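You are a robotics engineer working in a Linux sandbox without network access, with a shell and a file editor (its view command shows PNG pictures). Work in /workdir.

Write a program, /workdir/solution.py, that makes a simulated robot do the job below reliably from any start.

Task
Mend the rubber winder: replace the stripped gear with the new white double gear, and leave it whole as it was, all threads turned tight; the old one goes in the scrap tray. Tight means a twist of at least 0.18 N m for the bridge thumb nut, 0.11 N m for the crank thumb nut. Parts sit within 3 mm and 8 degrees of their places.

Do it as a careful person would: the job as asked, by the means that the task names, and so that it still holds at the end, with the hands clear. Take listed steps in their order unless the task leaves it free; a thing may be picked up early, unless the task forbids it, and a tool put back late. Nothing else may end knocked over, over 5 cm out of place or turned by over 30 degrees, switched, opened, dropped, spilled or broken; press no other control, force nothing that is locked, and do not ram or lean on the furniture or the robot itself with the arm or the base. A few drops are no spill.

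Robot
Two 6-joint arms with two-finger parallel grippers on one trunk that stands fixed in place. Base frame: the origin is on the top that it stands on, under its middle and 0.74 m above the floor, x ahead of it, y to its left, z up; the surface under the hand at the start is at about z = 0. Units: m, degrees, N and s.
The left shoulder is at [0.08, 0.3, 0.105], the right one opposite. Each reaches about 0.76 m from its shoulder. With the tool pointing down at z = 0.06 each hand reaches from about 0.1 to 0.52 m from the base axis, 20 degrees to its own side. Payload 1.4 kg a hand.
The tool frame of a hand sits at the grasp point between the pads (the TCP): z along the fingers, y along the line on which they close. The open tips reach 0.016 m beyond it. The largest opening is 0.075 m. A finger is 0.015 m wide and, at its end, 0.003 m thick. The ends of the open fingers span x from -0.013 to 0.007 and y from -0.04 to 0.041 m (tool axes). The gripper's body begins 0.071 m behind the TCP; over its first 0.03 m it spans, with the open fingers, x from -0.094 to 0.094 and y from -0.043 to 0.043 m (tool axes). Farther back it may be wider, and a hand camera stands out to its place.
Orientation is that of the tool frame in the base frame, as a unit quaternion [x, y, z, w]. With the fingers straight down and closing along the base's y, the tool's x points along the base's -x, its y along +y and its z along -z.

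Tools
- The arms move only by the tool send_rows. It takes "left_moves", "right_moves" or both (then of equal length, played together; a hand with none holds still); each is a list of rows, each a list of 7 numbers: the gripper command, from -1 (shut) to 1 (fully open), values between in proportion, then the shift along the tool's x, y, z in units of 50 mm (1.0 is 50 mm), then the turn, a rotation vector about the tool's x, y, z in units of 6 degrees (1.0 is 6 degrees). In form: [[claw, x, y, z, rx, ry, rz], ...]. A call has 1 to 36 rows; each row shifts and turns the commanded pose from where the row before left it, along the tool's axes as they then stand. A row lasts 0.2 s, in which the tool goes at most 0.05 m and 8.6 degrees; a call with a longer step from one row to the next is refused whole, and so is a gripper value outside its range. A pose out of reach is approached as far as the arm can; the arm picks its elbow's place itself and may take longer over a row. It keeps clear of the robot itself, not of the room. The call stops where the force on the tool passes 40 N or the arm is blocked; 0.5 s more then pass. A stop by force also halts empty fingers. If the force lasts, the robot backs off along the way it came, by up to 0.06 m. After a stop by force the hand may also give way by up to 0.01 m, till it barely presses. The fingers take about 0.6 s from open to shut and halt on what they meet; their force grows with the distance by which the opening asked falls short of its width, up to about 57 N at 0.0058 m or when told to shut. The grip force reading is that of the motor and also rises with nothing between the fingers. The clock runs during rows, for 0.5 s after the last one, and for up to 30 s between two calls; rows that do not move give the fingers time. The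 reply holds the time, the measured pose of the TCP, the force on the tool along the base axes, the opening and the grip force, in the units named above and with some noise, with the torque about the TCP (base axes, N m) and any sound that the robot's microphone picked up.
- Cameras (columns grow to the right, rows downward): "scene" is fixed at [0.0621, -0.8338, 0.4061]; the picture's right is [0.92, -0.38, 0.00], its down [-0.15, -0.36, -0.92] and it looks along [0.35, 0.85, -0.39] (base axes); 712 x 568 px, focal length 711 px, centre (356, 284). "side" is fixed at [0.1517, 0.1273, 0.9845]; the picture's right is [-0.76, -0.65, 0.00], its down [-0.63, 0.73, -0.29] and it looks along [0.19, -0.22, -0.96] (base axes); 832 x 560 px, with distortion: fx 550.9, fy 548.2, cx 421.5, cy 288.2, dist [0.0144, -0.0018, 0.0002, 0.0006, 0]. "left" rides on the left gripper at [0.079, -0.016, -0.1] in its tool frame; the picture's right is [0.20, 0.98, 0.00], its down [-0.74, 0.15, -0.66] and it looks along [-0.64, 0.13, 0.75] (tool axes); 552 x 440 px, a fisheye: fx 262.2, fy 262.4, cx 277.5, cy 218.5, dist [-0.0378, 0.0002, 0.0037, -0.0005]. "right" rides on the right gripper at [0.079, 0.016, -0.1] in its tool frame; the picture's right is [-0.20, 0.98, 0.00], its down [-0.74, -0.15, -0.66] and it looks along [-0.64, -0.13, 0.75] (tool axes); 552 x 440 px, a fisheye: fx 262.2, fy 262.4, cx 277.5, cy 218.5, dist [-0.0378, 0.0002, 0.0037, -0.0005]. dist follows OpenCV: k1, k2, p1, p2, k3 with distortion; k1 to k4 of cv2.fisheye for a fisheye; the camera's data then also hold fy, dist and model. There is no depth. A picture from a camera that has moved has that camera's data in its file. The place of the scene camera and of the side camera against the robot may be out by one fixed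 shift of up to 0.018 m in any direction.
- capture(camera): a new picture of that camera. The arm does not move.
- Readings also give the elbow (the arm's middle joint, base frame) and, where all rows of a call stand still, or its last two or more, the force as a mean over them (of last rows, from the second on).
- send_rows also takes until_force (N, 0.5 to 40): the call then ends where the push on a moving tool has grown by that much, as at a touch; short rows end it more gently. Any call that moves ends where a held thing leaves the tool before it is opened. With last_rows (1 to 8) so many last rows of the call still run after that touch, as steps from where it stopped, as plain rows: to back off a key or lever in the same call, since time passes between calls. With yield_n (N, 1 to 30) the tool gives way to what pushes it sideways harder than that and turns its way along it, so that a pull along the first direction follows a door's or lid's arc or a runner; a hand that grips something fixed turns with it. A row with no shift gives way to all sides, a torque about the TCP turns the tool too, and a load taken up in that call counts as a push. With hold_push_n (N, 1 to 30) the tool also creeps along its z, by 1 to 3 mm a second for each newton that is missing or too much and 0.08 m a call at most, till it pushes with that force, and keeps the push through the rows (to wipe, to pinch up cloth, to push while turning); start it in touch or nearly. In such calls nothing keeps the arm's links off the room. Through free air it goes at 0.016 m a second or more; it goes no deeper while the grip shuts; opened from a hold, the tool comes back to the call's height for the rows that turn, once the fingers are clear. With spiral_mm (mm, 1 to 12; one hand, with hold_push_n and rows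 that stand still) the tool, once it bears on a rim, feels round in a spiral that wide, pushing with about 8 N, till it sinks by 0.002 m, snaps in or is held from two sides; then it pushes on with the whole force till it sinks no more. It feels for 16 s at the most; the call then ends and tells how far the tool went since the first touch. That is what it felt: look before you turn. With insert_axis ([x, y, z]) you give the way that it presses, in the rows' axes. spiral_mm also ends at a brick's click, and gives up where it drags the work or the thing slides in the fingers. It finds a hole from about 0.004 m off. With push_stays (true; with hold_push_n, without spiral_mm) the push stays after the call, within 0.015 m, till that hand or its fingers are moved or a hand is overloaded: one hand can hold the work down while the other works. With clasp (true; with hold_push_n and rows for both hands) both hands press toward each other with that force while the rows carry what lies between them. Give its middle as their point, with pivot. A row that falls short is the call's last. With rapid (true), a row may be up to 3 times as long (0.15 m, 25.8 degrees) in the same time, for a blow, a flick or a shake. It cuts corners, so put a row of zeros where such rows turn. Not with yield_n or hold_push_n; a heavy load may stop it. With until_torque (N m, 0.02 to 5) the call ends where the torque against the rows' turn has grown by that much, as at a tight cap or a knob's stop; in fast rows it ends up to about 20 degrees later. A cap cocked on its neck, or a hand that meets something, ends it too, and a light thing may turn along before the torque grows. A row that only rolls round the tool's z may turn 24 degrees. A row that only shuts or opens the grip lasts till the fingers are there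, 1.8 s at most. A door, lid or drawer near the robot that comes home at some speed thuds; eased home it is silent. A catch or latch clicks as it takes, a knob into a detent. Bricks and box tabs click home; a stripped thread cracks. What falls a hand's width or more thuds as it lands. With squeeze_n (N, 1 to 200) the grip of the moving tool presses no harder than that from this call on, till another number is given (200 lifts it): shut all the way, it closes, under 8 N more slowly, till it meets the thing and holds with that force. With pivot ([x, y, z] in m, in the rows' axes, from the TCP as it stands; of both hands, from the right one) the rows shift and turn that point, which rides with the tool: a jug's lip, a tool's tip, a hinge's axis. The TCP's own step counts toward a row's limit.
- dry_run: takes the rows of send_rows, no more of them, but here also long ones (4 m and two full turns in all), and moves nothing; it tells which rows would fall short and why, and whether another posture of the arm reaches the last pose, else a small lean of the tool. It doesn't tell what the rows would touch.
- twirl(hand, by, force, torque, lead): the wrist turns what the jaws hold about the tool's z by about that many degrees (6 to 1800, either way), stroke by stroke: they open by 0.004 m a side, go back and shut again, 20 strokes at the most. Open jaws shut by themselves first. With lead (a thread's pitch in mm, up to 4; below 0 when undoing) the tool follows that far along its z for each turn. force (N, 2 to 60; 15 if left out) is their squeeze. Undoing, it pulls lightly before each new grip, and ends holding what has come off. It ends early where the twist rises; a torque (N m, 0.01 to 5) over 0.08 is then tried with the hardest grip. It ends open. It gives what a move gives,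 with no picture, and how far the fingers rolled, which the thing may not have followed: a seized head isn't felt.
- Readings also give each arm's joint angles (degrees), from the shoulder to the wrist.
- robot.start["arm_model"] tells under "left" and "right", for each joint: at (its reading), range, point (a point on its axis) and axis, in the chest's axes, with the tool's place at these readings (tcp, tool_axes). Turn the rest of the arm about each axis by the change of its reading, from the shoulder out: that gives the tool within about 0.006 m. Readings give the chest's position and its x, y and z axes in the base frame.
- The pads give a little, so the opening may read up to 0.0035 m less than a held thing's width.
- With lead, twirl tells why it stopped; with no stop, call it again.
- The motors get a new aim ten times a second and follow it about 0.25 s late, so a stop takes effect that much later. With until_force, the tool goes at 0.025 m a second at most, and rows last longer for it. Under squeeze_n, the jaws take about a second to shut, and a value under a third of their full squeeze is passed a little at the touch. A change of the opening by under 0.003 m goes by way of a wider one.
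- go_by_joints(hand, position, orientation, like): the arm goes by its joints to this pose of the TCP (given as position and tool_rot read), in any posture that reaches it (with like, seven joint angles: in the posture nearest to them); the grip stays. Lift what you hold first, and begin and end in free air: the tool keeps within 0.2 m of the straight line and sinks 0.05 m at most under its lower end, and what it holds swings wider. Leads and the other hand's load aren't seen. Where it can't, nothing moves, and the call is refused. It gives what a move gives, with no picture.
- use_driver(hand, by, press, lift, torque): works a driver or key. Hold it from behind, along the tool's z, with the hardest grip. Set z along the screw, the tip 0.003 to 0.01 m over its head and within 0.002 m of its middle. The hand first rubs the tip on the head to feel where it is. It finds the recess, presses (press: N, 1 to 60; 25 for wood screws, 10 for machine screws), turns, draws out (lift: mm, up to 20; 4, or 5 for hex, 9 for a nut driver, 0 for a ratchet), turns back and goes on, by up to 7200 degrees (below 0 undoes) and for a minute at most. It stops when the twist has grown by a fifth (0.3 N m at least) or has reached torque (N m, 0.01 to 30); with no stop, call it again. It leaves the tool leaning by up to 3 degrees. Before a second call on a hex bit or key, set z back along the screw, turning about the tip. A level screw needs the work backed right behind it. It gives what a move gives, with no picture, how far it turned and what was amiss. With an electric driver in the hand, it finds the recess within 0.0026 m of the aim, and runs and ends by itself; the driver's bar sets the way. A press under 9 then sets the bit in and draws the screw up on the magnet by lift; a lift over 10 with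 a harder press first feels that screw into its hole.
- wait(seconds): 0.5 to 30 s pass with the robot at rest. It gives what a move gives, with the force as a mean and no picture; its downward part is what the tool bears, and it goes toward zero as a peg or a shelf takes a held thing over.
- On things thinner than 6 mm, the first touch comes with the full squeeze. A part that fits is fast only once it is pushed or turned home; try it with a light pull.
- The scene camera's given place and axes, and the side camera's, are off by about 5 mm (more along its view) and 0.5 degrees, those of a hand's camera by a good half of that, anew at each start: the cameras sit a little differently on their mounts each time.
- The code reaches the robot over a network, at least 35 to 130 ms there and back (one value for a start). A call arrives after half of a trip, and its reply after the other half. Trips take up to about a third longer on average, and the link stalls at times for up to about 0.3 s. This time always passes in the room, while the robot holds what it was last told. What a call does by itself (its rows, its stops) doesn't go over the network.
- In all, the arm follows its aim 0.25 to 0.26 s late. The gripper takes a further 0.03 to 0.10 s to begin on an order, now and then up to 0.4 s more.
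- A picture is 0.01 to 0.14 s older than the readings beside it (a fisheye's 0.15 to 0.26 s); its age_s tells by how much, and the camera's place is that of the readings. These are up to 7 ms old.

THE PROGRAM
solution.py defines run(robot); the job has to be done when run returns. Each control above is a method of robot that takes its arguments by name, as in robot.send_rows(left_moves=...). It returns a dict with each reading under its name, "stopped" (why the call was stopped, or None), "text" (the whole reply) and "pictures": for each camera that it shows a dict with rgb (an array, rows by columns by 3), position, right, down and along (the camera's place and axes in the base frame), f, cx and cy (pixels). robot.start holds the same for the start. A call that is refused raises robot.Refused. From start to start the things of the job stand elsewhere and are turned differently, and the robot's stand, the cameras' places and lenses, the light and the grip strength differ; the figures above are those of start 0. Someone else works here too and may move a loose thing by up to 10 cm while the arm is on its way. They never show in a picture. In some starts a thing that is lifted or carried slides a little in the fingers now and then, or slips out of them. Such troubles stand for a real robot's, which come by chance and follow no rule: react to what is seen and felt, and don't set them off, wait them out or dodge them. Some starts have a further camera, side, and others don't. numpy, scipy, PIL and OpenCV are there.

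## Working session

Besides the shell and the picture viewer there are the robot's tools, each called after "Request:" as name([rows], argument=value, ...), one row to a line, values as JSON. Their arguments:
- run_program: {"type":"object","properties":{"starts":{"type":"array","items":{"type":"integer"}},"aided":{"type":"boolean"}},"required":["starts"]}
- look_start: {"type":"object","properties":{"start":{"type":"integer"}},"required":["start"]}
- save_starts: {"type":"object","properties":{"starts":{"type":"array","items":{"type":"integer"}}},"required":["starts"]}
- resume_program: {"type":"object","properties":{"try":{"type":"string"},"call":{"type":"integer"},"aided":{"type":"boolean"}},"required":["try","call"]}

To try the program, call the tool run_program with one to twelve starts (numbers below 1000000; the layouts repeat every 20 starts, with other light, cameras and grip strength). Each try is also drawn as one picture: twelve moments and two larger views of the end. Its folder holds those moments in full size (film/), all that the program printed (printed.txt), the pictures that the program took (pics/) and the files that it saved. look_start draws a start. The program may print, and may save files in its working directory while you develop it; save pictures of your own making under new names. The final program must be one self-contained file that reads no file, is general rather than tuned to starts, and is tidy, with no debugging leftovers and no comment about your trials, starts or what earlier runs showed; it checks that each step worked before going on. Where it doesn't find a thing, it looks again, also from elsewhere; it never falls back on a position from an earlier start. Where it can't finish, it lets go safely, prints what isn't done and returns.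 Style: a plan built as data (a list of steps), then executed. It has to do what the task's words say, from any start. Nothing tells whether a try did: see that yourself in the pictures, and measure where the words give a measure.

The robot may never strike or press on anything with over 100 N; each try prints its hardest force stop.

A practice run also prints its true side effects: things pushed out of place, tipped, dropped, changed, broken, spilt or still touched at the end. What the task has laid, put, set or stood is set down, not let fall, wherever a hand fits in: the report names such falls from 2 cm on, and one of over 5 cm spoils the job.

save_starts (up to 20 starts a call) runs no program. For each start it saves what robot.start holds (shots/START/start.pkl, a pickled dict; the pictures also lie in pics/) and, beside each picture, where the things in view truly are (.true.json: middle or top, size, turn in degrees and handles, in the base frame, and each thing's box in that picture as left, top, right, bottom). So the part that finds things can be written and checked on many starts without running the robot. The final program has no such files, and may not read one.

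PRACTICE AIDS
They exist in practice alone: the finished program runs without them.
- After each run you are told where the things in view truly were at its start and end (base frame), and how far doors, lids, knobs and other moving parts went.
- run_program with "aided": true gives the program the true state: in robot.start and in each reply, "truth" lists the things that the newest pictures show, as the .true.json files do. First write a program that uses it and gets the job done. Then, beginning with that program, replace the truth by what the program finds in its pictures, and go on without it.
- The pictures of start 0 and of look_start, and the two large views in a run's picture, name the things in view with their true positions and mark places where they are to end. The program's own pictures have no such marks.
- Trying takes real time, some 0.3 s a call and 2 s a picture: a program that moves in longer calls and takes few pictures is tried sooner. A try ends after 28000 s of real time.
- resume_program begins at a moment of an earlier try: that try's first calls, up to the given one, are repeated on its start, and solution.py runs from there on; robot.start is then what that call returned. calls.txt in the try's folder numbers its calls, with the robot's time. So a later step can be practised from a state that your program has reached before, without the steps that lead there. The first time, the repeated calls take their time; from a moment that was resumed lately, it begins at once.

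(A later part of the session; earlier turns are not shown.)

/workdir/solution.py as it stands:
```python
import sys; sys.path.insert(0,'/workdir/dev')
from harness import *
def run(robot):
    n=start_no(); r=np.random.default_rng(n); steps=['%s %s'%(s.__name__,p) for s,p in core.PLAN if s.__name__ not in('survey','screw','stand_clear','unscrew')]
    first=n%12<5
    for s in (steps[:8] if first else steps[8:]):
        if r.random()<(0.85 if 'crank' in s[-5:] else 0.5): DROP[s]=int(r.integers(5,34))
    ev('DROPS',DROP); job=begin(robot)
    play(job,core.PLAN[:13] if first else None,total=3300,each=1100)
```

```bash
cd /workdir; cat src/h_job.py
```

```text
# ---------------------------------------------------------------- the job

class Job(Handling):
    """The steps of the plan. Each one raises Trouble unless it has seen or felt that it worked,
    and may then be begun again."""
    SPARE_TWIST = 0.18
    CRANK_REST = at(-30, 170, MAT_Z)
    PATIENCE = 7000.0
    # Zones for parking, as distances from the left arm: what it reaches is kept for the old gear.
    BOTH_HANDS, RIGHT_HAND = (200, 410), (450, np.inf)

    def __init__(self, robot):
        super().__init__(robot)
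        self.trestles = None

    def survey(self, part):
        """Finds the winder on the mat's grid, where the camera sits on the hand, and a loose part."""
        hand = self.right
        if not hand.fixes:
            self.find_origin(hand)
            self.set_mount(hand, ((-60, -200), (20, -250), (60, -170)))
        if part.lost:
            self.seek(hand, part)

    def find_origin(self, hand):
        hand.go(tool_at(*hand.pose[:2, 3], 190))
        for place in ((255, -200), (230, -120), (250, -280), (300, -200)):
            hand.go(tool_at(*place, 190, 0, 8))
            view = hand.picture()
            view.pose = view.fit_to_mat(at(-330, 170, 0) @ view.pose, inverse(hand.mount)[:3, 3])
            shift = None if view.pose is None else find_winder(view)
            if shift is not None:
                pose = at(*-shift, 0) @ view.pose
                hand.base = at(*(pose @ inverse(hand.mount) - hand.pose)[:2, 3], 0)
                hand.fixes.append((hand.joints, pose))
                hand.calibrate()
                self.left.base = hand.base
                return
        raise Trouble("the winder is not to be seen")

    def find_square(self, hand):
        """The mat's grid repeats, so the things on it must tell over which square the other hand is."""
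        hand.go(tool_at(*hand.pose[:2, 3], 180))
        for place in np.array([[-20, 300], [10, 250], [-50, 230]]):
            hand.go(tool_at(*place, 180, hand.bearing(place)[0], 8))
            view = hand.look()
            if view.placed:
                shift = at(*self.square_in(view), 0)
                hand.fixes = [(hand.joints, inverse(shift) @ view.pose)]
                return hand.calibrate()
        raise Trouble("the mat is not to be seen")

    def square_in(self, view):
        things = [Part("mat", MAT), self.parts["tray"], self.parts["frame"], self.parts["bridge"]]
        return max(combinations(*[around(GRID_STEP, GRID_STEP)] * 2), key=lambda shift: sum(
            part.shape.fit([(view, view.fingers)], at(*shift, 0) @ part.pose, np.eye(4), [1, 1, 0, 0, 0, 0])[1][0] for part in things))

    def set_mount(self, hand, places):
        shifts = []
        for place in places:
            self.travel(hand, tool_at(*place, 90, hand.bearing(np.array(place))[0]), 0)
            shifts.append(fit_mount(hand.look(), hand.mount, hand.opening)[0][:3, 3])
        hand.mount = frame(hand.mount[:3, :3], np.median(shifts, 0))
        hand.calibrate()

    def put_aside(self, hand, pose):
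        part = hand.load
        self.set_down(hand, pose)
        if part.lost:
            raise Trouble(f"the {part.name} does not stand as it was put")

    def park(self, part):
        hand, zone = self.right, self.BOTH_HANDS if part.name == "old gear" else self.RIGHT_HAND
        self.fetch(hand, part)
        self.put_aside(hand, self.free_spot(hand, part, hand.grasp, zone=zone))

    def trestle_for(self, nut):
        """The place on the mat where a bridge nut is to carry one end of the bridge."""
        if self.trestles is None:
            bridge = self.parts["bridge"]
            self.trestles = self.free_spot(self.right, bridge, inverse(bridge.grip(0)), zone=self.RIGHT_HAND)
            self.reserved.append(apply(raised(self.trestles, 14), BRIDGE.rims))
        return self.trestles @ at(0, 50 * np.sign(nut.home[1, 3]), 0)

    def make_trestle(self, nut):
        hand = self.right
        self.fetch(hand, nut)
        self.put_aside(hand, self.turned_clear(hand, self.trestle_for(nut)))

    def park_on_trestles(self, part):
        """Lays the thin bridge on its nuts, where the jaws get a good hold of it again."""
        hand, nuts = self.right, [self.parts["left nut"], self.parts["right nut"]]
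        for nut in nuts:
            if hand.load is not part and np.linalg.norm((nut.pose - self.trestle_for(nut))[:3, 3]) > 10:
                self.make_trestle(nut)
        self.fetch(hand, part)
        left, right = (nut.pose[:3, 3] for nut in nuts)
        self.put_aside(hand, at(*(left + right) / 2 + 14 * UP, np.degrees(np.arctan2(*(left - right)[:2] * [-1, 1]))))

    def park_on_peg(self, part):
        """Sets the crank, which cannot stand alone, on its rest."""
        hand, rest = self.right, self.CRANK_REST
        self.fetch(hand, part)
        self.thread(hand, rest, 21, [21])
        found = self.match(self.let_go(hand), part, rest, 3.2)
        if found is None:
            part.lost = True
            raise Trouble(f"the {part.name} is not on its rest")
        part.pose = found

    def put_on(self, part):
        """Slides a part down its pin to its place; a nut, to where its thread begins."""
        hand, gear = self.right, self.parts["drive gear"]
        if hand.load is None and part.is_seated:
            part.pose = raised(part.pose, min(0, (part.seat - part.pose)[2, 3]))
            return
        if part.shape is CRANK:
            if np.linalg.norm((part.pose - self.CRANK_REST)[:3, 3]) > 10 or hand.load:
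                self.park_on_peg(part)
            found = self.match(self.peer(hand, gear.middle, 0, 90), gear, gear.pose, 0.8, 24)
            gear.pose = gear.pose if found is None else found
        self.fetch(hand, part)
        if part.twist:
            seat = self.turned_clear(hand, part.seat)
        else:
            seat = self.turned_for(hand, part.home, part.heading, part.period)
        key = wrap(yaw_of(gear.pose) - yaw_of(seat), 90) if part.shape is CRANK else 0
        self.thread(hand, seat @ at(0, 0, 0, key), part.first, part.gates)
        if abs(key) > 2:
            hand.go(seat @ inverse(hand.grasp), step=4)
        view = self.let_go(hand)
        found = self.match_on_pin(view, part, raised(part.pose, (seat - part.pose)[2, 3]))
        if found is None or found[2, 3] > seat[2, 3] + 2:
            part.lost = True
            raise Trouble(f"the {part.name} does not sit in its place")
        part.pose = raised(found, (seat - found)[2, 3])

    def scrap(self, part):
        """The left hand lays a part in the tray."""
        hand, tray = self.left, self.parts["tray"]
        if not hand.fixes:
            self.withdraw(self.right)
            self.find_square(hand)
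            self.set_mount(hand, ((-60, 400), (40, 380), (40, 250)))
        if hand.load is None:
            self.find_tray(hand, self.peer(hand, tray.middle, 0, 130))
        self.fetch(hand, part)
        self.put_aside(hand, self.turned_for(hand, raised(tray.pose, 4), hand.bearing(tray.middle)[0]))
        self.find_tray(hand, self.peer(hand, tray.middle, 0, 130))
        if (np.abs(apply(inverse(tray.pose) @ part.pose, part.shape.rims)) > [46, 61, 30]).any():
            raise Trouble(f"the {part.name} is not in the tray")

    def find_tray(self, hand, view):
        tray = self.parts["tray"]
        found = self.match(view, tray, tray.pose, 6, 6)
        if found is None:
            self.seek(hand, tray)
        else:
            tray.pose = found

    def withdraw(self, hand):
        """Takes a hand clear of the work, to its own side."""
        place = hand.foot + at(0, 0, 0, 20 if hand is self.left else -20)[:3, 0] * 260
        self.travel(hand, tool_at(*place[:2], 150), 0)

    def stand_clear(self, _):
        for hand in (self.right, self.left):
            self.withdraw(hand)

    # ------------------------------------------------------------ nuts

    def sweep(self, hand, nut):
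        """The widest range of yaws through which the open jaws can turn round a nut."""
        obstacles = self.obstacles(nut)
        obstacles = obstacles[obstacles[:, 2] > nut.home[2, 3] + 19]
        yaws = hand.bearing(nut.home[:3, 3])[0] + around(105, 5)
        runs = ndimage.label([headroom(obstacles, hand.gripper(at(*nut.home[:3, 3]) @ nut.grip(yaw), nut.width + 11), 2) > 0
                              for yaw in yaws])[0]
        yaws = yaws[runs == np.bincount(runs)[1:].argmax() + 1]
        return yaws[0], yaws[-1]

    def surround(self, hand, nut, yaw):
        self.reach_for(hand, nut, nut.grip(yaw - yaw_of(nut.pose)), nut.width)

    def swing_back(self, hand, nut, yaw):
        """Swings the open jaws round a nut to a yaw, and gives the tool's place for gripping it."""
        place = (nut.pose @ nut.grip(0))[:3, 3] + 1.5 * UP
        hand.send(hand.jaw_rows(nut.width + 11) + hand.swing_rows(place, yaw_of(hand.pose), yaw), rapid=True)
        return place

    def spin(self, hand, nut, start, end, turns, squeezes):
        """Turns a nut in strokes from one yaw to the other. `squeezes` are how much narrower than the nut
        the jaws are set in the first stroke and in the others."""
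        rise = (end - start) / 360
        for count in range(int(np.ceil(turns / abs(rise) - 0.01))):
            place = self.swing_back(hand, nut, start)
            nut.pose = raised(nut.pose, np.clip(rise, -self.height_of(nut), THREAD - self.height_of(nut)))
            hand.send(hand.jaw_rows(nut.width - squeezes[count > 0]) + hand.swing_rows(place + rise * UP, start, end), rapid=True)
            hand.note("say", text=f"stroke {count} twist {hand.twist:.3f} gf {hand.reply['right_grip_force']}")
            if count % 3 == 0:
                hand.look()

    @staticmethod
    def height_of(nut):
        return (nut.pose - nut.home)[2, 3]

    def unscrew(self, nut):
        """Ends with the nut off its thread, in the hand."""
        hand = self.right
        if hand.load or not nut.on_winder:
            return
        low, high = self.sweep(hand, nut)
        self.surround(hand, nut, low)
        turns = THREAD + 0.3 - self.height_of(nut)
        for _ in range(8):
            self.spin(hand, nut, low, high, turns, (5, 2.8))
            hand.grip(nut.width + PLAY)
            self.surround(hand, nut, (low + high) / 2)
            self.close_on(hand, nut)
            start = hand.pose
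            for pull in (9, 15):
                hand.go(raised(start, pull), step=4)
                if hand.pose[2, 3] > start[2, 3] + 4:
                    return
            hand.load, turns = None, 0.5
        raise Trouble(f"the {nut.name} does not come off")

    def screw(self, nut):
        """Runs a nut down with a light grip, then turns it on in small steps till it is tight with some twist
        to spare. That is done with the hand square to the arm, where the arm's friction shows least in the twist."""
        hand, enough = self.right, nut.twist + self.SPARE_TWIST
        if hand.load or not nut.on_winder:
            self.put_on(nut)
        low, high = self.sweep(hand, nut)
        self.surround(hand, nut, high)
        self.spin(hand, nut, high, low, self.height_of(nut), (2.5, 2.5))
        high = np.clip(hand.bearing(nut.middle)[0] + 20, low + 45, high)
        low = max(low, high - 50)
        for _ in range(6):
            place, yaw, twist = self.swing_back(hand, nut, high), high, 0.0
            hand.grip(None, 35)
            while yaw > low + 5 and twist < enough:
                step = min(yaw - low, 3 if twist > 0.13 else 8)
                hand.send(hand.swing_rows(place, yaw, yaw - step, 30))
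                yaw, twist = yaw - step, -hand.twist
                hand.note("say", text=f"tighten {yaw:.0f} {yaw_of(hand.pose):.1f} twist {hand.twist:.3f} gf {hand.reply['right_grip_force']}")
            hand.grip(nut.width + 12, 200)
            if twist >= enough:
                break
        hand.go(raised(hand.pose, self.HOVER + 6), step=6)
        found = self.match_on_pin(self.look(hand), nut, raised(nut.home, 2.5))
        if found is None or twist < enough or (found - nut.home)[2, 3] > 2:
            nut.pose, nut.lost = (nut.pose, True) if found is None else (found, False)
            raise Trouble(f"the {nut.name} is not down and tight")

    # ------------------------------------------------------------ when things go wrong

    def attempt(self, step, part, tries=10):
        """Does a step, beginning it again after trouble. True if it worked."""
        hand = self.left if step is Job.scrap else self.right
        for count in range(tries):
            if count and hand.reply["t"] > self.PATIENCE:
                break
            try:
                if hand.fixes and hand.load is None:
                    hand.aim_anew()
                    self.take_stock(hand, part)
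                step(self, part)
                return True
            except (Trouble, hand.robot.Refused, ValueError, cv2.error) as trouble:
                print(f"Trouble: {trouble}.")
                hand.note("say", text=f"TROUBLE {trouble}")
                if hand.load is None:
                    with suppress(Trouble):
                        hand.grip(max(hand.opening, hand.width + PLAY), 200)
        return False

    def give_up(self):
        """Sets down what is held, and takes the hands clear."""
        for hand in (self.right, self.left):
            if hand.load:
                with suppress(Trouble):
                    self.lift(hand)
                    self.stand_up(hand)
            with suppress(Trouble):
                if hand.load:
                    self.let_go(hand)
                if hand.fixes:
                    self.withdraw(hand)


PLAN = [
    (Job.survey, "new gear"),
    (Job.unscrew, "crank nut"), (Job.park, "crank nut"),
    (Job.park_on_peg, "crank"),
    (Job.unscrew, "left nut"), (Job.make_trestle, "left nut"),
    (Job.unscrew, "right nut"), (Job.make_trestle, "right nut"),
    (Job.park_on_trestles, "bridge"),
    (Job.park, "spacer"),
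    (Job.park, "drive gear"),
    (Job.park, "old gear"),
    (Job.put_on, "new gear"),
    (Job.put_on, "drive gear"),
    (Job.put_on, "spacer"),
    (Job.put_on, "bridge"),
    (Job.put_on, "right nut"), (Job.screw, "right nut"),
    (Job.put_on, "left nut"), (Job.screw, "left nut"),
    (Job.put_on, "crank"),
    (Job.put_on, "crank nut"), (Job.screw, "crank nut"),
    (Job.scrap, "old gear"),
    (Job.stand_clear, "frame"),
]


def run(robot):
    job = Job(robot)
    for index, (step, name) in enumerate(PLAN):
        if not job.attempt(step, job.parts[name]):
            job.give_up()
            print("Not done:", "; ".join(f"{step.__name__.replace('_', ' ')}: {name}" for step, name in PLAN[index:]))
            return
    print("The winder is mended, and the stripped gear is in the scrap tray.")
```

```bash
cd /workdir; ls -la runs/028_start80 runs/028_start84; cat dev/evs.sh; cat dev/harness.py; cat dev/build.py
```

```text
runs/028_start80:
total 2540
drwxr-xr-x   2 agent agent    4096 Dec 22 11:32 .
drwxr-xr-x 119 agent agent    4096 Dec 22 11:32 ..
-rw-r--r--   1 agent agent    6153 Jan  1  1970 calls.txt
-rw-r--r--   1 agent agent   99171 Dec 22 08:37 core_used.py
-rw-r--r--   1 agent agent   12625 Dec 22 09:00 events.txt
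-rw-r--r--   1 agent agent 1383432 Jan  1  1970 film.png
-rw-r--r--   1 agent agent  654794 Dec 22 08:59 log.pkl
-rw-r--r--   1 agent agent     476 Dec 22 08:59 printed.txt
-rw-r--r--   1 agent agent     510 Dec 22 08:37 solution.py
-rw-r--r--   1 agent agent   27974 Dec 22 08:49 state_132.pkl
-rw-r--r--   1 agent agent   33923 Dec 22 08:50 state_140.pkl
-rw-r--r--   1 agent agent   20748 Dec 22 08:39 state_19.pkl
-rw-r--r--   1 agent agent   36679 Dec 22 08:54 state_200.pkl
-rw-r--r--   1 agent agent   37444 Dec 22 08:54 state_209.pkl
-rw-r--r--   1 agent agent   39037 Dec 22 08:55 state_225.pkl
-rw-r--r--   1 agent agent   40401 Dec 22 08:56 state_239.pkl
-rw-r--r--   1 agent agent   41989 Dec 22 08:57 state_257.pkl
-rw-r--r--   1 agent agent   44906 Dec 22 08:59 state_284.pkl
-rw-r--r--   1 agent agent   22539 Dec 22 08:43 state_56.pkl
-rw-r--r--   1 agent agent   23302 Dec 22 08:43 state_64.pkl
-rw-r--r--   1 agent agent   25704 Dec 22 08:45 state_90.pkl

runs/028_start84:
total 3168
drwxr-xr-x   2 agent agent    4096 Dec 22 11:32 .
drwxr-xr-x 119 agent agent    4096 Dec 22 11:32 ..
-rw-r--r--   1 agent agent   11262 Jan  1  1970 calls.txt
-rw-r--r--   1 agent agent   99171 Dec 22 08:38 core_used.py
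-rw-r--r--   1 agent agent   15781 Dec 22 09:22 events.txt
-rw-r--r--   1 agent agent 1375056 Jan  1  1970 film.png
-rw-r--r--   1 agent agent 1399120 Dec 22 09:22 log.pkl
-rw-r--r--   1 agent agent     164 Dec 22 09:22 printed.txt
-rw-r--r--   1 agent agent     510 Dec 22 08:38 solution.py
-rw-r--r--   1 agent agent   29245 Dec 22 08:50 state_136.pkl
-rw-r--r--   1 agent agent   35068 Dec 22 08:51 state_144.pkl
-rw-r--r--   1 agent agent   20336 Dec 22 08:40 state_19.pkl
-rw-r--r--   1 agent agent   38019 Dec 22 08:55 state_204.pkl
-rw-r--r--   1 agent agent   38915 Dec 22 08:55 state_212.pkl
-rw-r--r--   1 agent agent   66475 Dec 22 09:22 state_524.pkl
-rw-r--r--   1 agent agent   22489 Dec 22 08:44 state_59.pkl
-rw-r--r--   1 agent agent   23128 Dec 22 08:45 state_68.pkl
-rw-r--r--   1 agent agent   25291 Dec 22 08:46 state_93.pkl
#!/bin/bash
# evs.sh run from to [width]
awk -v a=$2 -v b=$3 '($1+0>=a && $1+0<=b) || ($1=="==" && 0)' /workdir/runs/$1/events.txt | grep -v -E " miss | stroke | tighten " | cut -c1-${4:-150}
"""practice harness: counts calls, logs, pickles the job between steps"""
import pickle,os,sys,glob,types,numpy as np,time,traceback
np.set_printoptions(precision=2,suppress=True,linewidth=200)
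def load_core():
    m=types.ModuleType('core'); sys.modules['core']=m
    src=''.join(open(f).read() for f in sorted(glob.glob('/workdir/src/[a-z]_*.py')))
    open('core_used.py','w').write(src) if 'runs' in os.getcwd() else None
    exec(compile(src,'core_used.py','exec'),m.__dict__); return m
core=load_core()
class Proxy:
    def __init__(s,robot,n=0): s._r=robot; s.n=n; s.start=robot.start; s.Refused=robot.Refused; s.t=0; s.truth=None; s.npic=0
    def __getattr__(s,k):
        if k.startswith('_'): raise AttributeError(k)
        f=getattr(s._r,k)
        def g(**kw):
            if k=='send_rows' and DROP and JOB:
                key=[x for x in kw if x.endswith('_moves')][0]; h=getattr(JOB[0],key[:-6]); rows=kw[key]
                if h.load and STEP[0] in DROP:
                    if DROP[STEP[0]]<len(rows):
                        i=max(1,DROP.pop(STEP[0])); op=min(1,(h.opening+9)/37.5-1)
                        rows=rows[:i]+[[op]+r[1:] for r in rows[i:i+2]]+[[op]+[0.0]*6]*2+[[-1.0]+[0.0]*6]*2
                        s.n+=1; r=f(**dict(kw,**{key:rows[-36:]})); r['stopped']='test drop'; s.t=r['t']; ev(s.n,'TEST DROP',h.load.name); return r
                    DROP[STEP[0]]-=len(rows)
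            if s.t>LIMIT[0]: raise TimeoutError('practice limit')
            s.n+=1; r=f(**kw); s.t=r.get('t',s.t)
            if 'truth' in r: s.truth=r['truth']
            if k=='capture': s.pic=list(r['pictures'].values())[0]
            txt=r.get('text','')
            if r.get('stopped') or any(w in txt for w in('hear','ound','thud','click','crack','out of reach')): ev('%d SAYS %s | %s'%(s.n,r.get('stopped'),[l for l in txt.split('\n') if any(w in l for w in('hear','ound','thud','click','crack','out of reach'))]))
            return r
        return g
    def __getstate__(s): return dict(n=s.n,t=s.t)
DROP={}; LIMIT=[1e9]; LOG=[]; STEP=['']; W0=[np.zeros(3)]
TN={'crank nut':'crank thumb nut','left nut':'bridge thumb nut','right nut':'bridge thumb nut','crank':'crank','bridge':'gear bridge','spacer':'spacer collar','drive gear':'drive gear','old gear':'stripped gear','new gear':'white double gear','tray':'scrap tray','frame':'winder frame','pegs':'-'}
def ev(*a):
    if 'runs' in os.getcwd():
        with open('events.txt','a') as f: print(*a,file=f)
def f1(v): return '['+' '.join('%.1f'%x for x in v)+']'
def brief(P): return '%s y%.1f t%.1f'%(f1(P[:3,3]),core.yaw_of(P),core.tilt_of(P))
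def true_of(truth,name,near):
    c=[t for t in truth or [] if t['name']==TN[name] and 'centre' in t]
    if not c: return 'T?'
    t=min(c,key=lambda t:np.linalg.norm(np.array(t['centre'])*1e3+W0[0]-near)); p=np.array(t['centre'])*1e3+W0[0]
    if name=='crank': a=np.radians(t['yaw']+90); p[:2]-=25.5*np.array([-np.sin(a),np.cos(a)])
    return 'T[%.0f %.0f %.1f] y%.0f t%d'%(p[0],p[1],p[2]-t['size'][2]*500,core.wrap(t['yaw']+90),t['tilt'])
D6=np.array([1,1,1,57.3,57.3,57.3])
def note(self,kind,**d):
    d.update(kind=kind,side=self.side,n=self.robot.n,t=self.robot.t,joints=self.joints,pose=self.pose,aim=self.aim,opening=self.opening,mount=self.mount,base=self.base,offsets=self.offsets,step=STEP[0],claw=self.claw,load=self.load and self.load.name,grasp=self.grasp,twist=self.twist)
    r=self.reply; d['F']=r.get(self.side+'_wrist_force'); d['Tq']=r.get(self.side+'_wrist_torque'); d['gf']=r.get(self.side+'_grip_force'); d['reported']=self.reported
    n=self.robot.n; truth=getattr(self.robot,'truth',None)
    if 'view' in d:
        d.pop('view'); d['pic']={k:v for k,v in self.robot.pic.items() if k!='rgb'}; d['truth']=truth
        if JOB: d['poses']={k:p.pose for k,p in JOB[0].parts.items()}; d['lost']=[k for k,p in JOB[0].parts.items() if p.lost]
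        if d['fit'] is None: ev(n,'NO GRID',brief(self.pose))
        else:
            c=core.gap(self.pose,d['fit']@core.inverse(self.mount))*D6
            if np.abs(c).max()>3.5: ev(n,'big correction',f1(c))
    elif kind=='match' and (d['part']!='frame' or d['score']<0.4): ev(n,'match',d['part'],brief(d['at']),'s%.2f c%s'%(d['score'],d['colour'] and round(d['colour'],2)),true_of(truth,d['part'],d['at'][:3,3]))
    elif kind=='grasp':
        g=core.inverse(d['was'])@d['slid']
        ev(n,'grasp',d['part'],brief(d['kept']),'s%.2f/%.2f'%d['scores'],'slid',f1(core.gap(d['was'],d['slid'])*D6),'op%.1f'%self.opening,true_of(truth,d['part'],d['kept'][:3,3]))
    elif kind in('probe','seat'): ev(n,kind,d['part'],f1(d['off']*D6),'F',d['F'])
    elif kind=='miss': ev(n,'   miss',f1(d['miss'][:2]),'%.1f'%np.degrees(d['miss'][5]),''.join('%d'%o for o in d['off']))
    elif kind=='say': ev(n,d['text'])
    LOG.append(d)
core.Hand.note=note; JOB=[]
def save(job,name):
    for h in (job.right,job.left): h.reply={k:v for k,v in h.reply.items() if k!='pictures'}
    shapes={k:p.shape for k,p in job.parts.items()}
    for p in job.parts.values(): p.shape=None
    views,job.views=job.views,[]
    pickle.dump(job,open('state_%d.pkl'%job.right.robot.n,'wb')); pickle.dump(LOG,open('log.pkl','wb')); job.views=views
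    for k,p in job.parts.items(): p.shape=shapes[k]
    ev('== %s: call %d t %.0f cpu %.0f'%(name,job.right.robot.n,job.right.robot.t,time.process_time())); STEP[0]=name
def origin(robot):
    c=[t['centre'] for t in robot.start.get('truth',[]) if t['name']=='winder frame']
    if c: W0[0]=-np.array([c[0][0],c[0][1],0])*1e3
def begin(robot):
    origin(robot); JOB[:]=[core.Job(Proxy(robot))]; return JOB[0]
def load(folder,n):
    job=pickle.load(open(glob.glob('/workdir/runs/%s/state_%d.pkl'%(folder,n))[0],'rb'))
    for k,p in core.make_parts().items():
        old=job.parts[k]; keep=old.pose,old.home; old.__dict__.update(p.__dict__); old.pose,old.home=keep
    return job
def resume(robot,folder,n):
    job=load(folder,n); p=Proxy(robot,n); origin(robot)
    job.right.robot=job.left.robot=p; JOB[:]=[job]
    for h in (job.right,job.left): h.take(robot.start) if h.side+'_position' in robot.start else 0
    return job
def err(h,G):
    return core.gap(G,h.pose)*D6
def start_no(): return int(os.getcwd().split('start')[-1])
def play(job,plan=None,total=2300,each=650):
    for step,name in plan or core.PLAN:
        STEP[0]='%s %s'%(step.__name__,name)
        LIMIT[0]=min(total,job.right.robot.t+each)
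        try: ok=job.attempt(step,job.parts[name])
        except TimeoutError: save(job,'timeout '+STEP[0]); print('TIMEOUT',STEP[0],job.right.robot.t); return False
        except Exception: ev('CRASH',traceback.format_exc()); save(job,'crash'); raise
        if not ok:
            save(job,'gave up '+STEP[0]); print('GAVE UP',STEP[0],job.right.robot.t); LIMIT[0]=1e9; job.give_up(); return False
        save(job,STEP[0])
    print('done',job.right.robot.t,'cpu',round(time.process_time())); return True
def probe_nuts(job):
    """after the job: how much farther do the nuts turn, at what reading, until the thread cracks"""
    c=core; hand=job.right; LIMIT[0]=1e9
    def tyaw(nut):
        hand.picture(); L=[t for t in hand.robot.truth if t['name']==TN[nut.name] and 'centre' in t]
        return min(L,key=lambda t:np.linalg.norm(np.array(t['centre'])*1e3+W0[0]-nut.middle))['yaw'] if L else np.nan
    for name in ('right nut','left nut','crank nut'):
        nut=job.parts[name]; STEP[0]='probe '+name
        try:
            hand.aim_anew(); low,high=job.sweep(hand,nut); high=np.clip(hand.bearing(nut.middle)[0]+20,low+45,high); low=max(low,high-50)
            job.surround(hand,nut,high); place=job.swing_back(hand,nut,high); yaw=high; z=[]
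            while yaw>low+5:
                hand.send(hand.swing_rows(place,yaw,yaw-5,30)); yaw-=5; z.append(-hand.twist)
            ev('PROBE',name,'free',np.array(z).round(2))
            for stroke in range(2):
                place=job.swing_back(hand,nut,high); yaw=high; hand.grip(None,200); out=[]; y0=tyaw(nut); h0=c.yaw_of(hand.pose)
                while yaw>low+3 and -hand.twist<0.9:
                    hand.send(hand.swing_rows(place,yaw,yaw-3,30)); yaw-=3
                    out.append('%.0f/%.0f/%.2f'%(h0-c.yaw_of(hand.pose),c.wrap(y0-tyaw(nut)),-hand.twist))
                    if 'crack' in hand.reply['text']: break
                ev('PROBE',name,' '.join(out)); big=-hand.twist>=0.9; hand.grip(nut.width+12,200)
                if big: break
            hand.go(c.raised(hand.pose,22),step=6)
        except c.Trouble as e: ev('PROBE trouble',e); hand.grip(nut.width+12,200); hand.go(c.raised(hand.pose,22),step=6)
def curve(job,name,ways,squeeze=200,stop=0.95):
    c=core; hand=job.right; LIMIT[0]=1e9; nut=job.parts[name]
    def tyaw():
        hand.picture(); L=[t for t in hand.robot.truth if t['name']==TN[nut.name] and 'centre' in t]
        return min(L,key=lambda t:np.linalg.norm(np.array(t['centre'])*1e3+W0[0]-nut.middle))['yaw'] if L else np.nan
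    hand.aim_anew(); low,high=job.sweep(hand,nut); high=np.clip(hand.bearing(nut.middle)[0]+20,low+45,high); low=max(low,high-50)
    job.surround(hand,nut,high); y0=tyaw()
    for way in ways:
        yaw=low if way>0 else high
        place=job.swing_back(hand,nut,yaw); hand.grip(None,squeeze); out=[]; h0=c.yaw_of(hand.pose)
        for k in range(15):
            try: hand.send(hand.swing_rows(place,yaw,yaw+3*way,30))
            except c.Trouble as e: out.append('halt')
            yaw+=3*way; tw=hand.twist
            out.append('%.0f/%.0f/%.2f'%(c.yaw_of(hand.pose)-h0,c.wrap(tyaw()-y0),tw))
            if abs(tw)>stop: break
        ev('CURVE',name,way,' '.join(out)); hand.grip(nut.width+12,200)
    hand.go(c.raised(hand.pose,22),step=6)
"""concatenates src into the self-contained solution.py, without the practice hooks"""
import glob,re,sys
src='\n'.join(open(f).read().strip('\n')+'\n\n' for f in sorted(glob.glob('/workdir/src/[a-z]_*.py')))
src=src.replace('\n    def note(self, *args, **data):\n        pass\n','')
src=''.join(l for l in src.splitlines(True) if '.note(' not in l and 'kept_share' not in l)
src=re.sub(r'\n{4,}','\n\n\n',src).rstrip('\n')+'\n'
assert 'note' not in src
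compile(src,'solution.py','exec')
open(sys.argv[1] if len(sys.argv)>1 else '/workdir/solution.py','w').write(src)
print(len(src.splitlines()),'lines, longest',max(map(len,src.splitlines())))
```

```bash
cd /workdir; cat dev/mock.py; cat dev/t62.py; cat dev/ed.py
```

```text
"""logic smoke test: ideal arm, belief = truth"""
from harness import *
import core
from core import *
import json
class Refused(Exception): pass
class Mock:
    Refused=Refused
    def __init__(s,n):
        s.start=pickle.load(open('/workdir/shots/%d/start.pkl'%n,'rb')); s.r={k:v for k,v in s.start.items() if k!='pictures'}; s.t=0; s.n=0; s.job=None
        T=[]
        for f in glob.glob('/workdir/shots/%d/pics/*.true.json'%n):
            t=json.load(open(f)); T+=t if isinstance(t,list) else t['things']
        s.T={t['name']:t for t in T if t.get('centre')}; s.minclear={}
    def send_rows(s,left_moves=None,right_moves=None,**kw):
        side='left' if left_moves else 'right'; rows=left_moves or right_moves; h=getattr(s.job,side)
        assert len(rows)<=36
        P=h.reported; q=h.joints
        for r in rows:
            k=3 if kw.get('rapid') else 1
            assert np.linalg.norm(r[1:4])<=k and np.linalg.norm(r[4:])*6<=8.6*k,r
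            P=P@frame(turn(np.radians(np.array(r[4:])*6)),np.array(r[1:4])*50); q=h.chain.solve(P,q)
            tool=h.base@P; ob=s.job.obstacles(*[p for p in s.job.lying() if np.linalg.norm(p.middle-h.base[:3,3]-P[:3,3])<max(30,p.shape.radius+12 if p.holds and tilt_of(p.pose)>10 else 0)])
            for i,b in enumerate(h.gripper(tool,max(h.opening,(r[0]+1)*37.5))):
                d=(ob@b[:,:3].T+b[:,3]).max(1)
                if d.min()<1.0 and (STEP[0],s.n) not in s.minclear: s.minclear[STEP[0],s.n]=1; print('   NEAR',STEP[0],s.n,brief(tool),'body',i,ob[d.argmin()],'%.1f'%d.min())
        s.t+=0.2*len(rows)+0.65; s.n+=1
        j=np.zeros(7); j[Chain.JOINTS]=np.degrees(q)
        op=(rows[-1][0]+1)*37.5
        s.r.update({side+'_position':P[:3,3]/1e3,side+'_tool_rot':Rotation.from_matrix(P[:3,:3]).as_quat(),side+'_joint angles':j,side+'_opening':max(op,h.width-1.5)/1e3,side+'_wrist_torque':-0.4*P[:3,2],'stopped':None,'text':''})
        return dict(s.r)
    def go_by_joints(s,**k): return dict(s.r)
class V:
    placed=True
    def shows(s,p,b): return np.ones(len(p),bool)
def look(h):
    v=V(); v.pose=h.pose@h.mount; v.fingers=fingers(h.pose,h.opening); h.robot.n+=1; h.robot.t+=0.6
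    if not h.fixes: h.fixes.append(0)
    return v
Hand.look=look; Hand.calibrate=lambda h:None
core.fit_mount=lambda v,m,o:(m,1)
Shape.fit=lambda s,sights,pose,*a:(pose,np.ones(len(sights)))
Job.match_on_pin=lambda j,v,p,pose,*a:raised(pose,-1)
Shape.coloured=lambda *a:1.0
def find_origin(job,h):
    c=h.robot.T['winder frame']['centre']; h.base=job.left.base=at(-c[0]*1e3,-c[1]*1e3,0); h.fixes.append(0); h.go(tool_at(*h.pose[:2,3],190))
Job.find_origin=find_origin
Job.traces=lambda *a:None; Job.square_in=lambda *a:np.zeros(2)
def sightings(job,part,looks):
    t=job.right.robot.T['white double gear']; return [(1,np.array(t['centre'])*1e3+job.right.base[:3,3])]
Job.sightings=sightings
def locate(job,sights,part,guess):
    t=job.right.robot.T['white double gear']; return at(*guess[:2],9,t['yaw']+90)
Job.locate=locate
gf=Job.grip_for
def grip_for(job,h,part):
    g,w=gf(job,h,part); t=part.pose@g
    if not part.is_usual(g) or abs(wrap(yaw_of(t)-h.bearing(part.middle)[0]))>20 and not part.on_winder: print('   grip',part.name,'rel yaw %.0f lean %.0f usual %s'%(wrap(yaw_of(t)-h.bearing(part.middle)[0]),180-tilt_of(t),part.is_usual(g)))
    return g,w
Job.grip_for=grip_for
def mk(n):
    r=Mock(n); job=r.job=Job(r)
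    Hand.drag=np.zeros(6); Hand.SLUGGISH=np.zeros(6)
    return job
if __name__=='__main__':
  for n in map(int,sys.argv[1:]):
    job=mk(n); out=[]; t0=time.process_time()
    for step,name in PLAN:
        STEP[0]=step.__name__+' '+name
        if not job.attempt(step,job.parts[name],1): print(n,'FAILED',STEP[0]); break
        if step.__name__ in('park','make_trestle','park_on_trestles','survey'): p=job.parts[name].pose; out.append('%s(%.0f,%.0f,y%.0f)'%(name,*p[:2,3],yaw_of(p)))
    print(n,job.right.foot[:2].round(),'t %.0f calls %d cpu %.0f'%(job.right.robot.t,job.right.robot.n,time.process_time()-t0),' '.join(out))
from mock import *
import io,contextlib,copy
COM={'crank':[0,16,22],'drive gear':[0,0,20],'new gear':[0,0,6.3],'old gear':[0,0,6.3],'left nut':[0,0,8.8],'right nut':[0,0,8.8],'crank nut':[0,0,8.6],'spacer':[0,0,5],'bridge':[0,0,2.5]}
def settle(part,pose):
    pts=np.vstack([r[:,:3] for p in part.shape.pieces for r in p.rims]); pts=pts[ConvexHull(pts).vertices]; c=np.array(COM[part.name],float); R=pose[:3,:3]; w=apply(pose,c)
    H=lambda R:-((pts-c)@R[2]).min()
    for s in (1.5,0.4):
        for _ in range(150):
            C=[turn(np.radians(s)*np.array([np.cos(a),np.sin(a),0]))@R for a in np.arange(24)*np.pi/12]; B=min(C,key=H)
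            if H(B)>H(R)-1e-3: break
            R=B
    P=frame(R,w-R@c); return raised(P,MAT_Z-part.shape.lowest(P))
n=int(sys.argv[1]); XR,YR=eval(sys.argv[4]) if len(sys.argv)>4 else ((-130,170),(-380,200)); job=mk(n); Job.grip_for=gf
with contextlib.redirect_stdout(io.StringIO()):
    for step,name in PLAN[:int(os.environ.get("UPTO",12))]: STEP[0]=step.__name__+' '+name; assert job.attempt(step,job.parts[name],1)
jf=Hand.joints_for; BAD=[0]
def joints_for(h,goal,near):
    try: return jf(h,goal,near)
    except Trouble:
        try: q=np.degrees(h.chain.solve(inverse(h.base)@goal,near,h.chain.high[PITCH]-0.03))
        except Trouble: q='nosolve'
        BAD[0]='%s %s from %s'%(brief(goal),q,np.degrees(near).round()); raise
Hand.joints_for=joints_for
h=job.right; rng=np.random.default_rng(n); trail=[]
def seek(job,hand,part): part.pose=settle(part,part.pose); part.pose=part.shape.flipped(part.pose) if part.shape in (BRIDGE,SPACER) and tilt_of(part.pose)>95 else part.pose; part.lost=False; trail.append('t%.0f'%tilt_of(part.pose))
Job.seek=seek
su=Job.stand_up
def stand_up(job,hand):
    p=hand.load; su(job,hand); trail.append('up%.0f'%tilt_of(p.pose)); p.lost=True
Job.stand_up=stand_up
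nu=Job.nudge
def nudge(job,hand,part):
    nu(job,hand,part); e=[x for x in LOG if x['kind']=='say'][-1]['text']; a,b=[np.array(x.split(']')[0].split(),float) for x in e.split('[')[1:]]; part.pose=at(*(b-a)*40/45)@part.pose; trail.append('nudge')
Job.nudge=nudge
for name in sys.argv[2].replace('_',' ').split(','):
    part=job.parts[name]; keep=part.pose
    for k in range(int(sys.argv[3])):
        while True:
            P=settle(part,frame(Rotation.random(random_state=rng).as_matrix(),[rng.uniform(*XR),rng.uniform(*YR),30]))
            if headroom(job.obstacles(part),part.shape.bodies(P),0.5)>0 and clearance(apply(P,part.shape.rims),FRAME.bodies(np.eye(4)))>0: break
        part.pose=P; seek(job,h,part); trail[:]=['t%.0f'%tilt_of(P)]; out=io.StringIO(); t0=time.process_time(); STEP[0]=name+str(k)
        try:
            with contextlib.redirect_stdout(out): job.fetch(h,part)
            res='ok'
        except Trouble as e: res='FAIL '+str(e)+' '+'>'.join(f.name for f in traceback.extract_tb(e.__traceback__)[2:])+' '+str(BAD[0])
        h.load=None; part.pose=keep; part.lost=False; del LOG[:]
        if res!='ok' or len(trail)>5: print(n,name,f1(P[:2,3]),'d%.0f'%h.bearing(P[:3,3])[1],' '.join(trail),res,out.getvalue()[:120].strip(),'cpu %.0f'%(time.process_time()-t0),flush=True)
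        h.go(tool_at(*h.pose[:2,3],250,yaw_of(h.pose),0)) if h.bearing(h.pose[:3,3])[1]<300 and res!='ok' and 0 else 0
def sub(f,a,b):
    if not f.endswith('.py'): f+='.py'
    s=open('/workdir/src/'+f).read(); assert s.count(a)==1,(f,s.count(a),a); open('/workdir/src/'+f,'w').write(s.replace(a,b))
```

```bash
cd /workdir; cat dev/sol_drops.py; for s in 77 84 79 82; do echo "--- $s"; cat runs/028_start$s/printed.txt | head -14; grep -n "==\|TEST DROP" runs/028_start$s/events.txt | tail -5; done
```

```text
import sys; sys.path.insert(0,'/workdir/dev')
from harness import *
def run(robot):
    n=start_no(); r=np.random.default_rng(n); steps=['%s %s'%(s.__name__,p) for s,p in core.PLAN if s.__name__ not in('survey','screw','stand_clear','unscrew')]
    first=n%12<5
    for s in (steps[:8] if first else steps[8:]):
        if r.random()<(0.85 if 'crank' in s[-5:] else 0.5): DROP[s]=int(r.integers(5,34))
    ev('DROPS',DROP); job=begin(robot)
    play(job,core.PLAN[:13] if first else None,total=3300,each=1100)
--- 77
Trouble: the spacer has slipped out.
Trouble: the bridge has slipped out.
Trouble: the bridge cannot be taken up.
Trouble: the bridge cannot be taken up.
Trouble: the bridge cannot be taken up.
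TIMEOUT timeout put_on bridge 2007.2
238:== put_on drive gear: call 328 t 777 cpu 110
250:342 TEST DROP spacer
286:== put_on spacer: call 388 t 907 cpu 137
293:397 TEST DROP bridge
388:== timeout put_on bridge: call 712 t 2007 cpu 453
--- 84
Trouble: the bridge has slipped out.
Trouble: the bridge cannot be taken up.
Trouble: the bridge cannot be taken up.
TIMEOUT timeout park_on_trestles bridge 1667.8
92:== make_trestle left nut: call 144 t 401 cpu 56
125:== unscrew right nut: call 204 t 550 cpu 64
131:== make_trestle right nut: call 212 t 562 cpu 65
142:224 TEST DROP bridge
253:== timeout park_on_trestles bridge: call 524 t 1668 cpu 395
--- 79
Trouble: the drive gear has slipped out.
Trouble: the spacer has slipped out.
Trouble: the bridge has slipped out.
Trouble: the bridge cannot be reached where it lies.
Trouble: the bridge cannot be reached where it lies.
Trouble: the bridge cannot be reached where it lies.
Trouble: the bridge cannot be reached where it lies.
Trouble: the bridge cannot be reached where it lies.
Trouble: the bridge cannot be reached where it lies.
Trouble: the bridge cannot be reached where it lies.
Trouble: the bridge cannot be reached where it lies.
Trouble: the bridge cannot be reached where it lies.
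GAVE UP gave up put_on bridge 1828.8
284:== put_on drive gear: call 416 t 1051 cpu 209
298:431 TEST DROP spacer
320:== put_on spacer: call 517 t 1384 cpu 287
331:530 TEST DROP bridge
369:== gave up put_on bridge: call 648 t 1829 cpu 444
--- 82
Trouble: the spacer has slipped out.
Trouble: the bridge has slipped out.
Trouble: the bridge cannot be reached where it lies.
Trouble: the bridge cannot be reached where it lies.
Trouble: the bridge cannot be reached where it lies.
Trouble: the bridge is not to be found.
Trouble: the bridge cannot be reached where it lies.
Trouble: the bridge cannot be reached where it lies.
Trouble: the bridge cannot be reached where it lies.
Trouble: the bridge cannot be reached where it lies.
Trouble: the bridge cannot be reached where it lies.
GAVE UP gave up put_on bridge 2161.8
238:== put_on drive gear: call 331 t 782 cpu 109
248:343 TEST DROP spacer
276:== put_on spacer: call 447 t 1188 cpu 220
288:460 TEST DROP bridge
357:== gave up put_on bridge: call 706 t 2162 cpu 497
```

```bash
cd /workdir; dev/evs.sh 028_start84 212 330 170
```

```text
212 match right nut [38.4 -179.7 9.0] y20.0 t0.0 s0.98 c1.0 T[39 -180 9.0] y-146 t0
213 match crank nut [75.9 -130.0 9.0] y-22.8 t0.0 s0.95 c1.0 T[76 -130 9.0] y117 t0
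213 match left nut [136.6 -197.5 9.0] y-50.7 t0.0 s0.97 c1.0 T[137 -197 9.0] y86 t0
213 match right nut [38.4 -179.7 9.0] y20.0 t0.0 s0.98 c1.0 T[39 -180 9.0] y-146 t0
216 match bridge [-0.3 -1.1 83.5] y-0.0 t0.0 s0.66 c1.0 T[0 -1 84.5] y0 t0
218 match bridge [-0.3 -1.0 83.5] y-0.1 t0.0 s0.75 c1.0 T[0 -1 84.5] y0 t0
221 match bridge [-0.6 -2.3 83.5] y-0.0 t0.6 s0.64 cNone T[-1 -1 84.5] y0 t0
223 grasp bridge [-1.9 -3.1 140.0] y-0.1 t0.7 s0.59/0.79 slid [-0.1 1.4 0.5 0.4 0.0 0.1] op34.7 T[-2 -2 140.5] y0 t1
224 TEST DROP bridge
225 TROUBLE the bridge has slipped out
231 INSPECT bridge [58.    6.   11.47] of [((0.08), (58.0), (6.0), (11.0)), ((0.05), (298.0), (-132.0), (11.0)), ((0.02), (296.0), (172.0), (11.0))]
237 WINDER [ 0.03 -0.08] 0.01
237 match bridge [70.2 3.0 9.0] y-0.6 t0.0 s0.96 c1.0 T[70 3 9.5] y-1 t0
237 match crank nut [75.9 -129.7 9.0] y-22.8 t0.0 s0.94 c1.0 T[76 -130 9.0] y117 t0
237 match bridge [70.2 3.0 9.0] y-0.5 t0.0 s0.98 c1.0 T[70 3 9.5] y-1 t0
237 NUDGE bridge [ 70.22 104.07  26.3 ] to [70.22 59.07 26.3 ]
247 INSPECT bridge [ 48.   -30.    11.47] of [((0.09), (48.0), (-30.0), (11.0)), ((0.06), (298.0), (-164.0), (11.0)), ((0.02), (296.0), (178.0), (11.0))]
251 WINDER [-0.69 -0.01] 0.10
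253 match bridge [75.6 -39.5 9.0] y-0.9 t0.0 s0.84 c1.0 T[76 -40 9.5] y-1 t0
253 NUDGE bridge [75.6  61.55 26.3 ] to [75.6  16.55 26.3 ]
263 INSPECT bridge [ 58.   -74.    11.47] of [((0.09), (58.0), (-74.0), (11.0)), ((0.05), (298.0), (-134.0), (11.0)), ((0.02), (288.0), (206.0), (11.0))]
269 match bridge [80.0 -81.3 9.0] y-1.3 t0.0 s0.90 c1.0 T[80 -82 9.5] y-1 t0
269 NUDGE bridge [ 117.44 -171.72   26.3 ] to [ 100.22 -130.15   26.3 ]
279 INSPECT bridge [ 58.   -62.    11.47] of [((0.08), (58.0), (-62.0), (11.0)), ((0.04), (298.0), (-128.0), (11.0)), ((0.01), (272.0), (200.0), (11.0))]
285 match bridge [79.0 -80.8 9.0] y-2.0 t0.0 s0.92 c1.0 T[79 -81 9.5] y-2 t0
285 NUDGE bridge [ 116.34 -170.89   26.3 ] to [  99.11 -129.31   26.3 ]
295 INSPECT bridge [ 58.   -64.    11.47] of [((0.08), (58.0), (-64.0), (11.0)), ((0.04), (298.0), (-128.0), (11.0)), ((0.02), (274.0), (210.0), (11.0))]
301 match bridge [78.2 -79.7 9.0] y-2.2 t0.0 s0.91 c1.0 T[78 -80 9.5] y-2 t0
301 NUDGE bridge [ 115.45 -169.76   26.3 ] to [  98.23 -128.18   26.3 ]
312 INSPECT bridge [ 56.   -62.    11.47] of [((0.08), (56.0), (-62.0), (11.0)), ((0.04), (298.0), (-128.0), (11.0)), ((0.02), (276.0), (212.0), (11.0))]
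318 match frame [-1.0 -0.6 0.0] y0.5 t0.0 s0.40 c1.0 T[0 0 9.5] y0 t0
318 match bridge [77.3 -78.6 9.0] y-2.4 t0.0 s0.92 c1.0 T[77 -79 9.5] y-2 t0
318 NUDGE bridge [ 114.53 -168.54   26.3 ] to [  97.31 -126.96   26.3 ]
325 TROUBLE the bridge cannot be taken up
```

```bash
cd /workdir; dev/evs.sh 028_start77 388 520 150 | grep -v INSPECT; echo; dev/evs.sh 028_start79 517 580 150| grep -v INSPECT; echo;  dev/evs.sh 028_start82 447 520 150| grep -v INSPECT
```

```text
388 match spacer [-0.1 10.1 73.1] y175.2 t0.1 s0.56 c1.0 T[0 10 73.0] y113 t0
389 match crank nut [129.5 -21.3 9.0] y-6.7 t0.0 s0.93 c1.0 T[130 -21 9.0] y136 t0
389 match bridge [85.5 -140.2 23.0] y-93.0 t0.0 s0.77 c1.0 T[85 -140 23.5] y-93 t0
391 match bridge [85.6 -140.2 23.0] y-92.7 t0.0 s0.98 c1.0 T[85 -140 23.5] y-93 t0
394 match bridge [85.6 -140.3 23.0] y-92.7 t0.2 s0.95 cNone T[85 -140 23.5] y-93 t0
396 grasp bridge [85.1 -139.6 41.1] y-92.6 t0.8 s0.90/0.90 slid [0.0 0.0 -0.0 -0.0 -0.0 0.0] op34.6 T[85 -140 41.5] y-93 t1
397 TEST DROP bridge
398 TROUBLE the bridge has slipped out
410 match bridge [58.0 -95.6 16.5] y-64.4 t26.7 s0.93 c1.0 T[58 -97 16.5] y-64 t27
410 match crank nut [129.5 -21.0 9.0] y-6.7 t0.0 s0.90 c1.0 T[130 -21 9.0] y136 t0
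410 match right nut [40.2 -140.0 9.0] y-3.0 t0.0 s0.98 c1.0 T[40 -140 9.0] y-169 t0
410 match bridge [58.0 -95.6 16.5] y-64.4 t26.7 s0.75 c1.0 T[58 -97 16.5] y-64 t27
410 NUDGE bridge [155.5  -96.56  26.3 ] to [110.5  -96.56  26.3 ]
426 match bridge [56.2 -91.0 18.0] y-51.9 t32.8 s0.91 c1.0 T[57 -92 18.5] y-52 t33
426 NUDGE bridge [ 118.62 -117.57   26.3 ] to [  77.05 -100.35   26.3 ]
442 match bridge [53.9 -86.3 21.2] y-40.4 t46.1 s0.89 c1.0 T[55 -88 21.5] y-40 t46
442 NUDGE bridge [132.43 -87.46  26.3 ] to [ 87.43 -87.46  26.3 ]
458 match bridge [54.8 -84.2 20.3] y-34.9 t43.0 s0.91 c1.0 T[56 -86 20.5] y-35 t43
458 NUDGE bridge [  82.64 -148.91   26.3 ] to [  65.42 -107.33   26.3 ]
474 match bridge [56.6 -77.4 26.8] y156.8 t83.2 s0.80 c1.0 T[59 -78 24.5] y-23 t83
474 NUDGE bridge [130.84 -48.55  26.3 ] to [ 89.26 -65.77  26.3 ]
490 match bridge [56.6 -77.2 26.5] y157.9 t84.0 s0.81 c1.0 T[59 -78 24.5] y-22 t84
490 NUDGE bridge [129.72 -48.79  26.3 ] to [ 88.15 -66.01  26.3 ]
496 TROUBLE the bridge cannot be taken up
508 match bridge [57.6 -77.2 25.9] y-20.3 t89.3 s0.87 c1.0 T[60 -78 24.5] y-20 t90
508 match right nut [41.6 -141.8 9.0] y-3.0 t0.0 s0.28 c0.67 T[51 -144 9.0] y173 t0
508 MISSING right nut
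518 match right nut [51.4 -143.7 9.0] y-31.3 t0.0 s0.91 c1.0 T[51 -144 9.0] y173 t0
518 match bridge [57.8 -76.8 25.9] y-20.2 t89.3 s0.88 c1.0 T[60 -78 24.5] y-20 t90
518 NUDGE bridge [  90.03 -150.82   26.3 ] to [  72.81 -109.25   26.3 ]

517 match spacer [-0.2 10.0 71.9] y-0.7 t0.0 s0.47 c1.0 T[0 10 73.0] y11 t0
520 match bridge [-6.0 -258.6 23.0] y-95.2 t0.0 s0.88 c1.0 T[-6 -259 23.5] y-95 t0
522 match bridge [-6.0 -258.6 23.0] y-95.2 t0.0 s0.86 c1.0 T[-6 -259 23.5] y-95 t0
524 match bridge [-5.9 -258.6 23.0] y-95.2 t0.0 s0.89 c1.0 T[-6 -259 23.5] y-95 t0
527 match bridge [-5.9 -258.2 23.0] y-95.0 t0.2 s0.92 cNone T[-6 -258 23.5] y-95 t0
529 grasp bridge [-4.6 -258.2 43.1] y-95.0 t0.2 s0.90/0.90 slid [0.0 0.0 -0.0 -0.0 0.0 0.0] op34.6 T[-5 -258 43.5] y-95 t0
530 TEST DROP bridge
531 TROUBLE the bridge has slipped out
543 match bridge [14.7 -14.3 97.7] y-42.0 t42.0 s0.64 c1.0 T[15 -13 97.5] y-42 t42
543 match bridge [14.6 -14.3 97.7] y-42.0 t42.0 s0.77 c1.0 T[15 -13 97.5] y-42 t42
543 TROUBLE the bridge cannot be reached where it lies
556 match bridge [14.8 -14.3 97.5] y-41.9 t42.0 s0.73 c1.0 T[15 -13 97.5] y-42 t42
556 match bridge [14.7 -14.2 97.5] y-41.9 t42.0 s0.76 c1.0 T[15 -13 97.5] y-42 t42
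556 TROUBLE the bridge cannot be reached where it lies
569 match bridge [14.6 -14.3 97.7] y-42.0 t41.9 s0.61 c1.0 T[15 -13 97.5] y-42 t42
569 match bridge [14.5 -14.2 97.7] y-42.0 t41.9 s0.78 c1.0 T[15 -13 97.5] y-42 t42
569 TROUBLE the bridge cannot be reached where it lies

447 match spacer [-0.1 9.9 73.7] y-0.6 t0.4 s0.61 c1.0 T[0 10 73.0] y4 t0
447 match crank nut [86.5 -121.3 9.0] y-21.0 t0.0 s0.93 c1.0 T[87 -121 9.0] y119 t0
447 match crank [-29.2 169.6 9.0] y-0.3 t0.0 s0.62 c1.0 T[-29 170 9.5] y0 t0
448 match crank nut [86.5 -121.3 9.0] y-21.0 t0.0 s0.93 c1.0 T[87 -121 9.0] y119 t0
448 match crank [-29.2 169.6 9.0] y-0.3 t0.0 s0.62 c1.0 T[-29 170 9.5] y0 t0
450 match bridge [-51.3 -265.4 23.0] y-124.4 t0.0 s0.93 c1.0 T[-52 -265 23.5] y-124 t0
454 match bridge [-51.3 -265.4 23.0] y-124.4 t0.0 s0.93 c1.0 T[-52 -265 23.5] y-124 t0
457 match bridge [-50.7 -264.6 23.0] y-124.2 t0.3 s0.94 cNone T[-51 -264 23.5] y-124 t1
459 grasp bridge [-51.3 -263.3 41.5] y-124.1 t0.7 s0.93/0.93 slid [-0.0 -0.0 -0.0 -0.0 0.0 -0.0] op34.6 T[-52 -263 41.5] y-124 t1
460 TEST DROP bridge
461 TROUBLE the bridge has slipped out
473 match bridge [-28.3 -57.0 43.8] y-35.5 t87.7 s0.25 c1.0 T[-38 -65 72.5] y-38 t79
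480 match bridge [258.4 -134.8 48.7] y-164.3 t79.7 s0.22 c0.71 T[-38 -65 72.5] y-38 t79
490 match bridge [278.2 215.0 55.9] y-71.8 t80.6 s0.45 c0.0 T[-38 -65 72.5] y-38 t79
500 match bridge [-35.6 -65.8 74.2] y-37.8 t78.5 s0.91 c1.0 T[-38 -65 72.5] y-38 t79
500 match right nut [-91.9 -237.8 9.0] y-5.7 t0.0 s0.92 c1.0 T[-92 -238 9.0] y136 t0
500 match bridge [-35.4 -65.7 74.2] y-37.9 t78.5 s0.94 c1.0 T[-38 -65 72.5] y-38 t79
500 TROUBLE the bridge cannot be reached where it lies
512 match bridge [-35.6 -65.9 74.2] y142.2 t78.7 s0.86 c1.0 T[-38 -65 72.5] y-38 t79
512 match right nut [-91.8 -238.0 9.0] y-5.7 t0.0 s0.90 c0.56 T[-92 -238 9.0] y136 t0
512 match bridge [-35.6 -65.8 74.2] y142.1 t78.7 s0.72 c1.0 T[-38 -65 72.5] y-38 t79
512 TROUBLE the bridge cannot be reached where it lies
```

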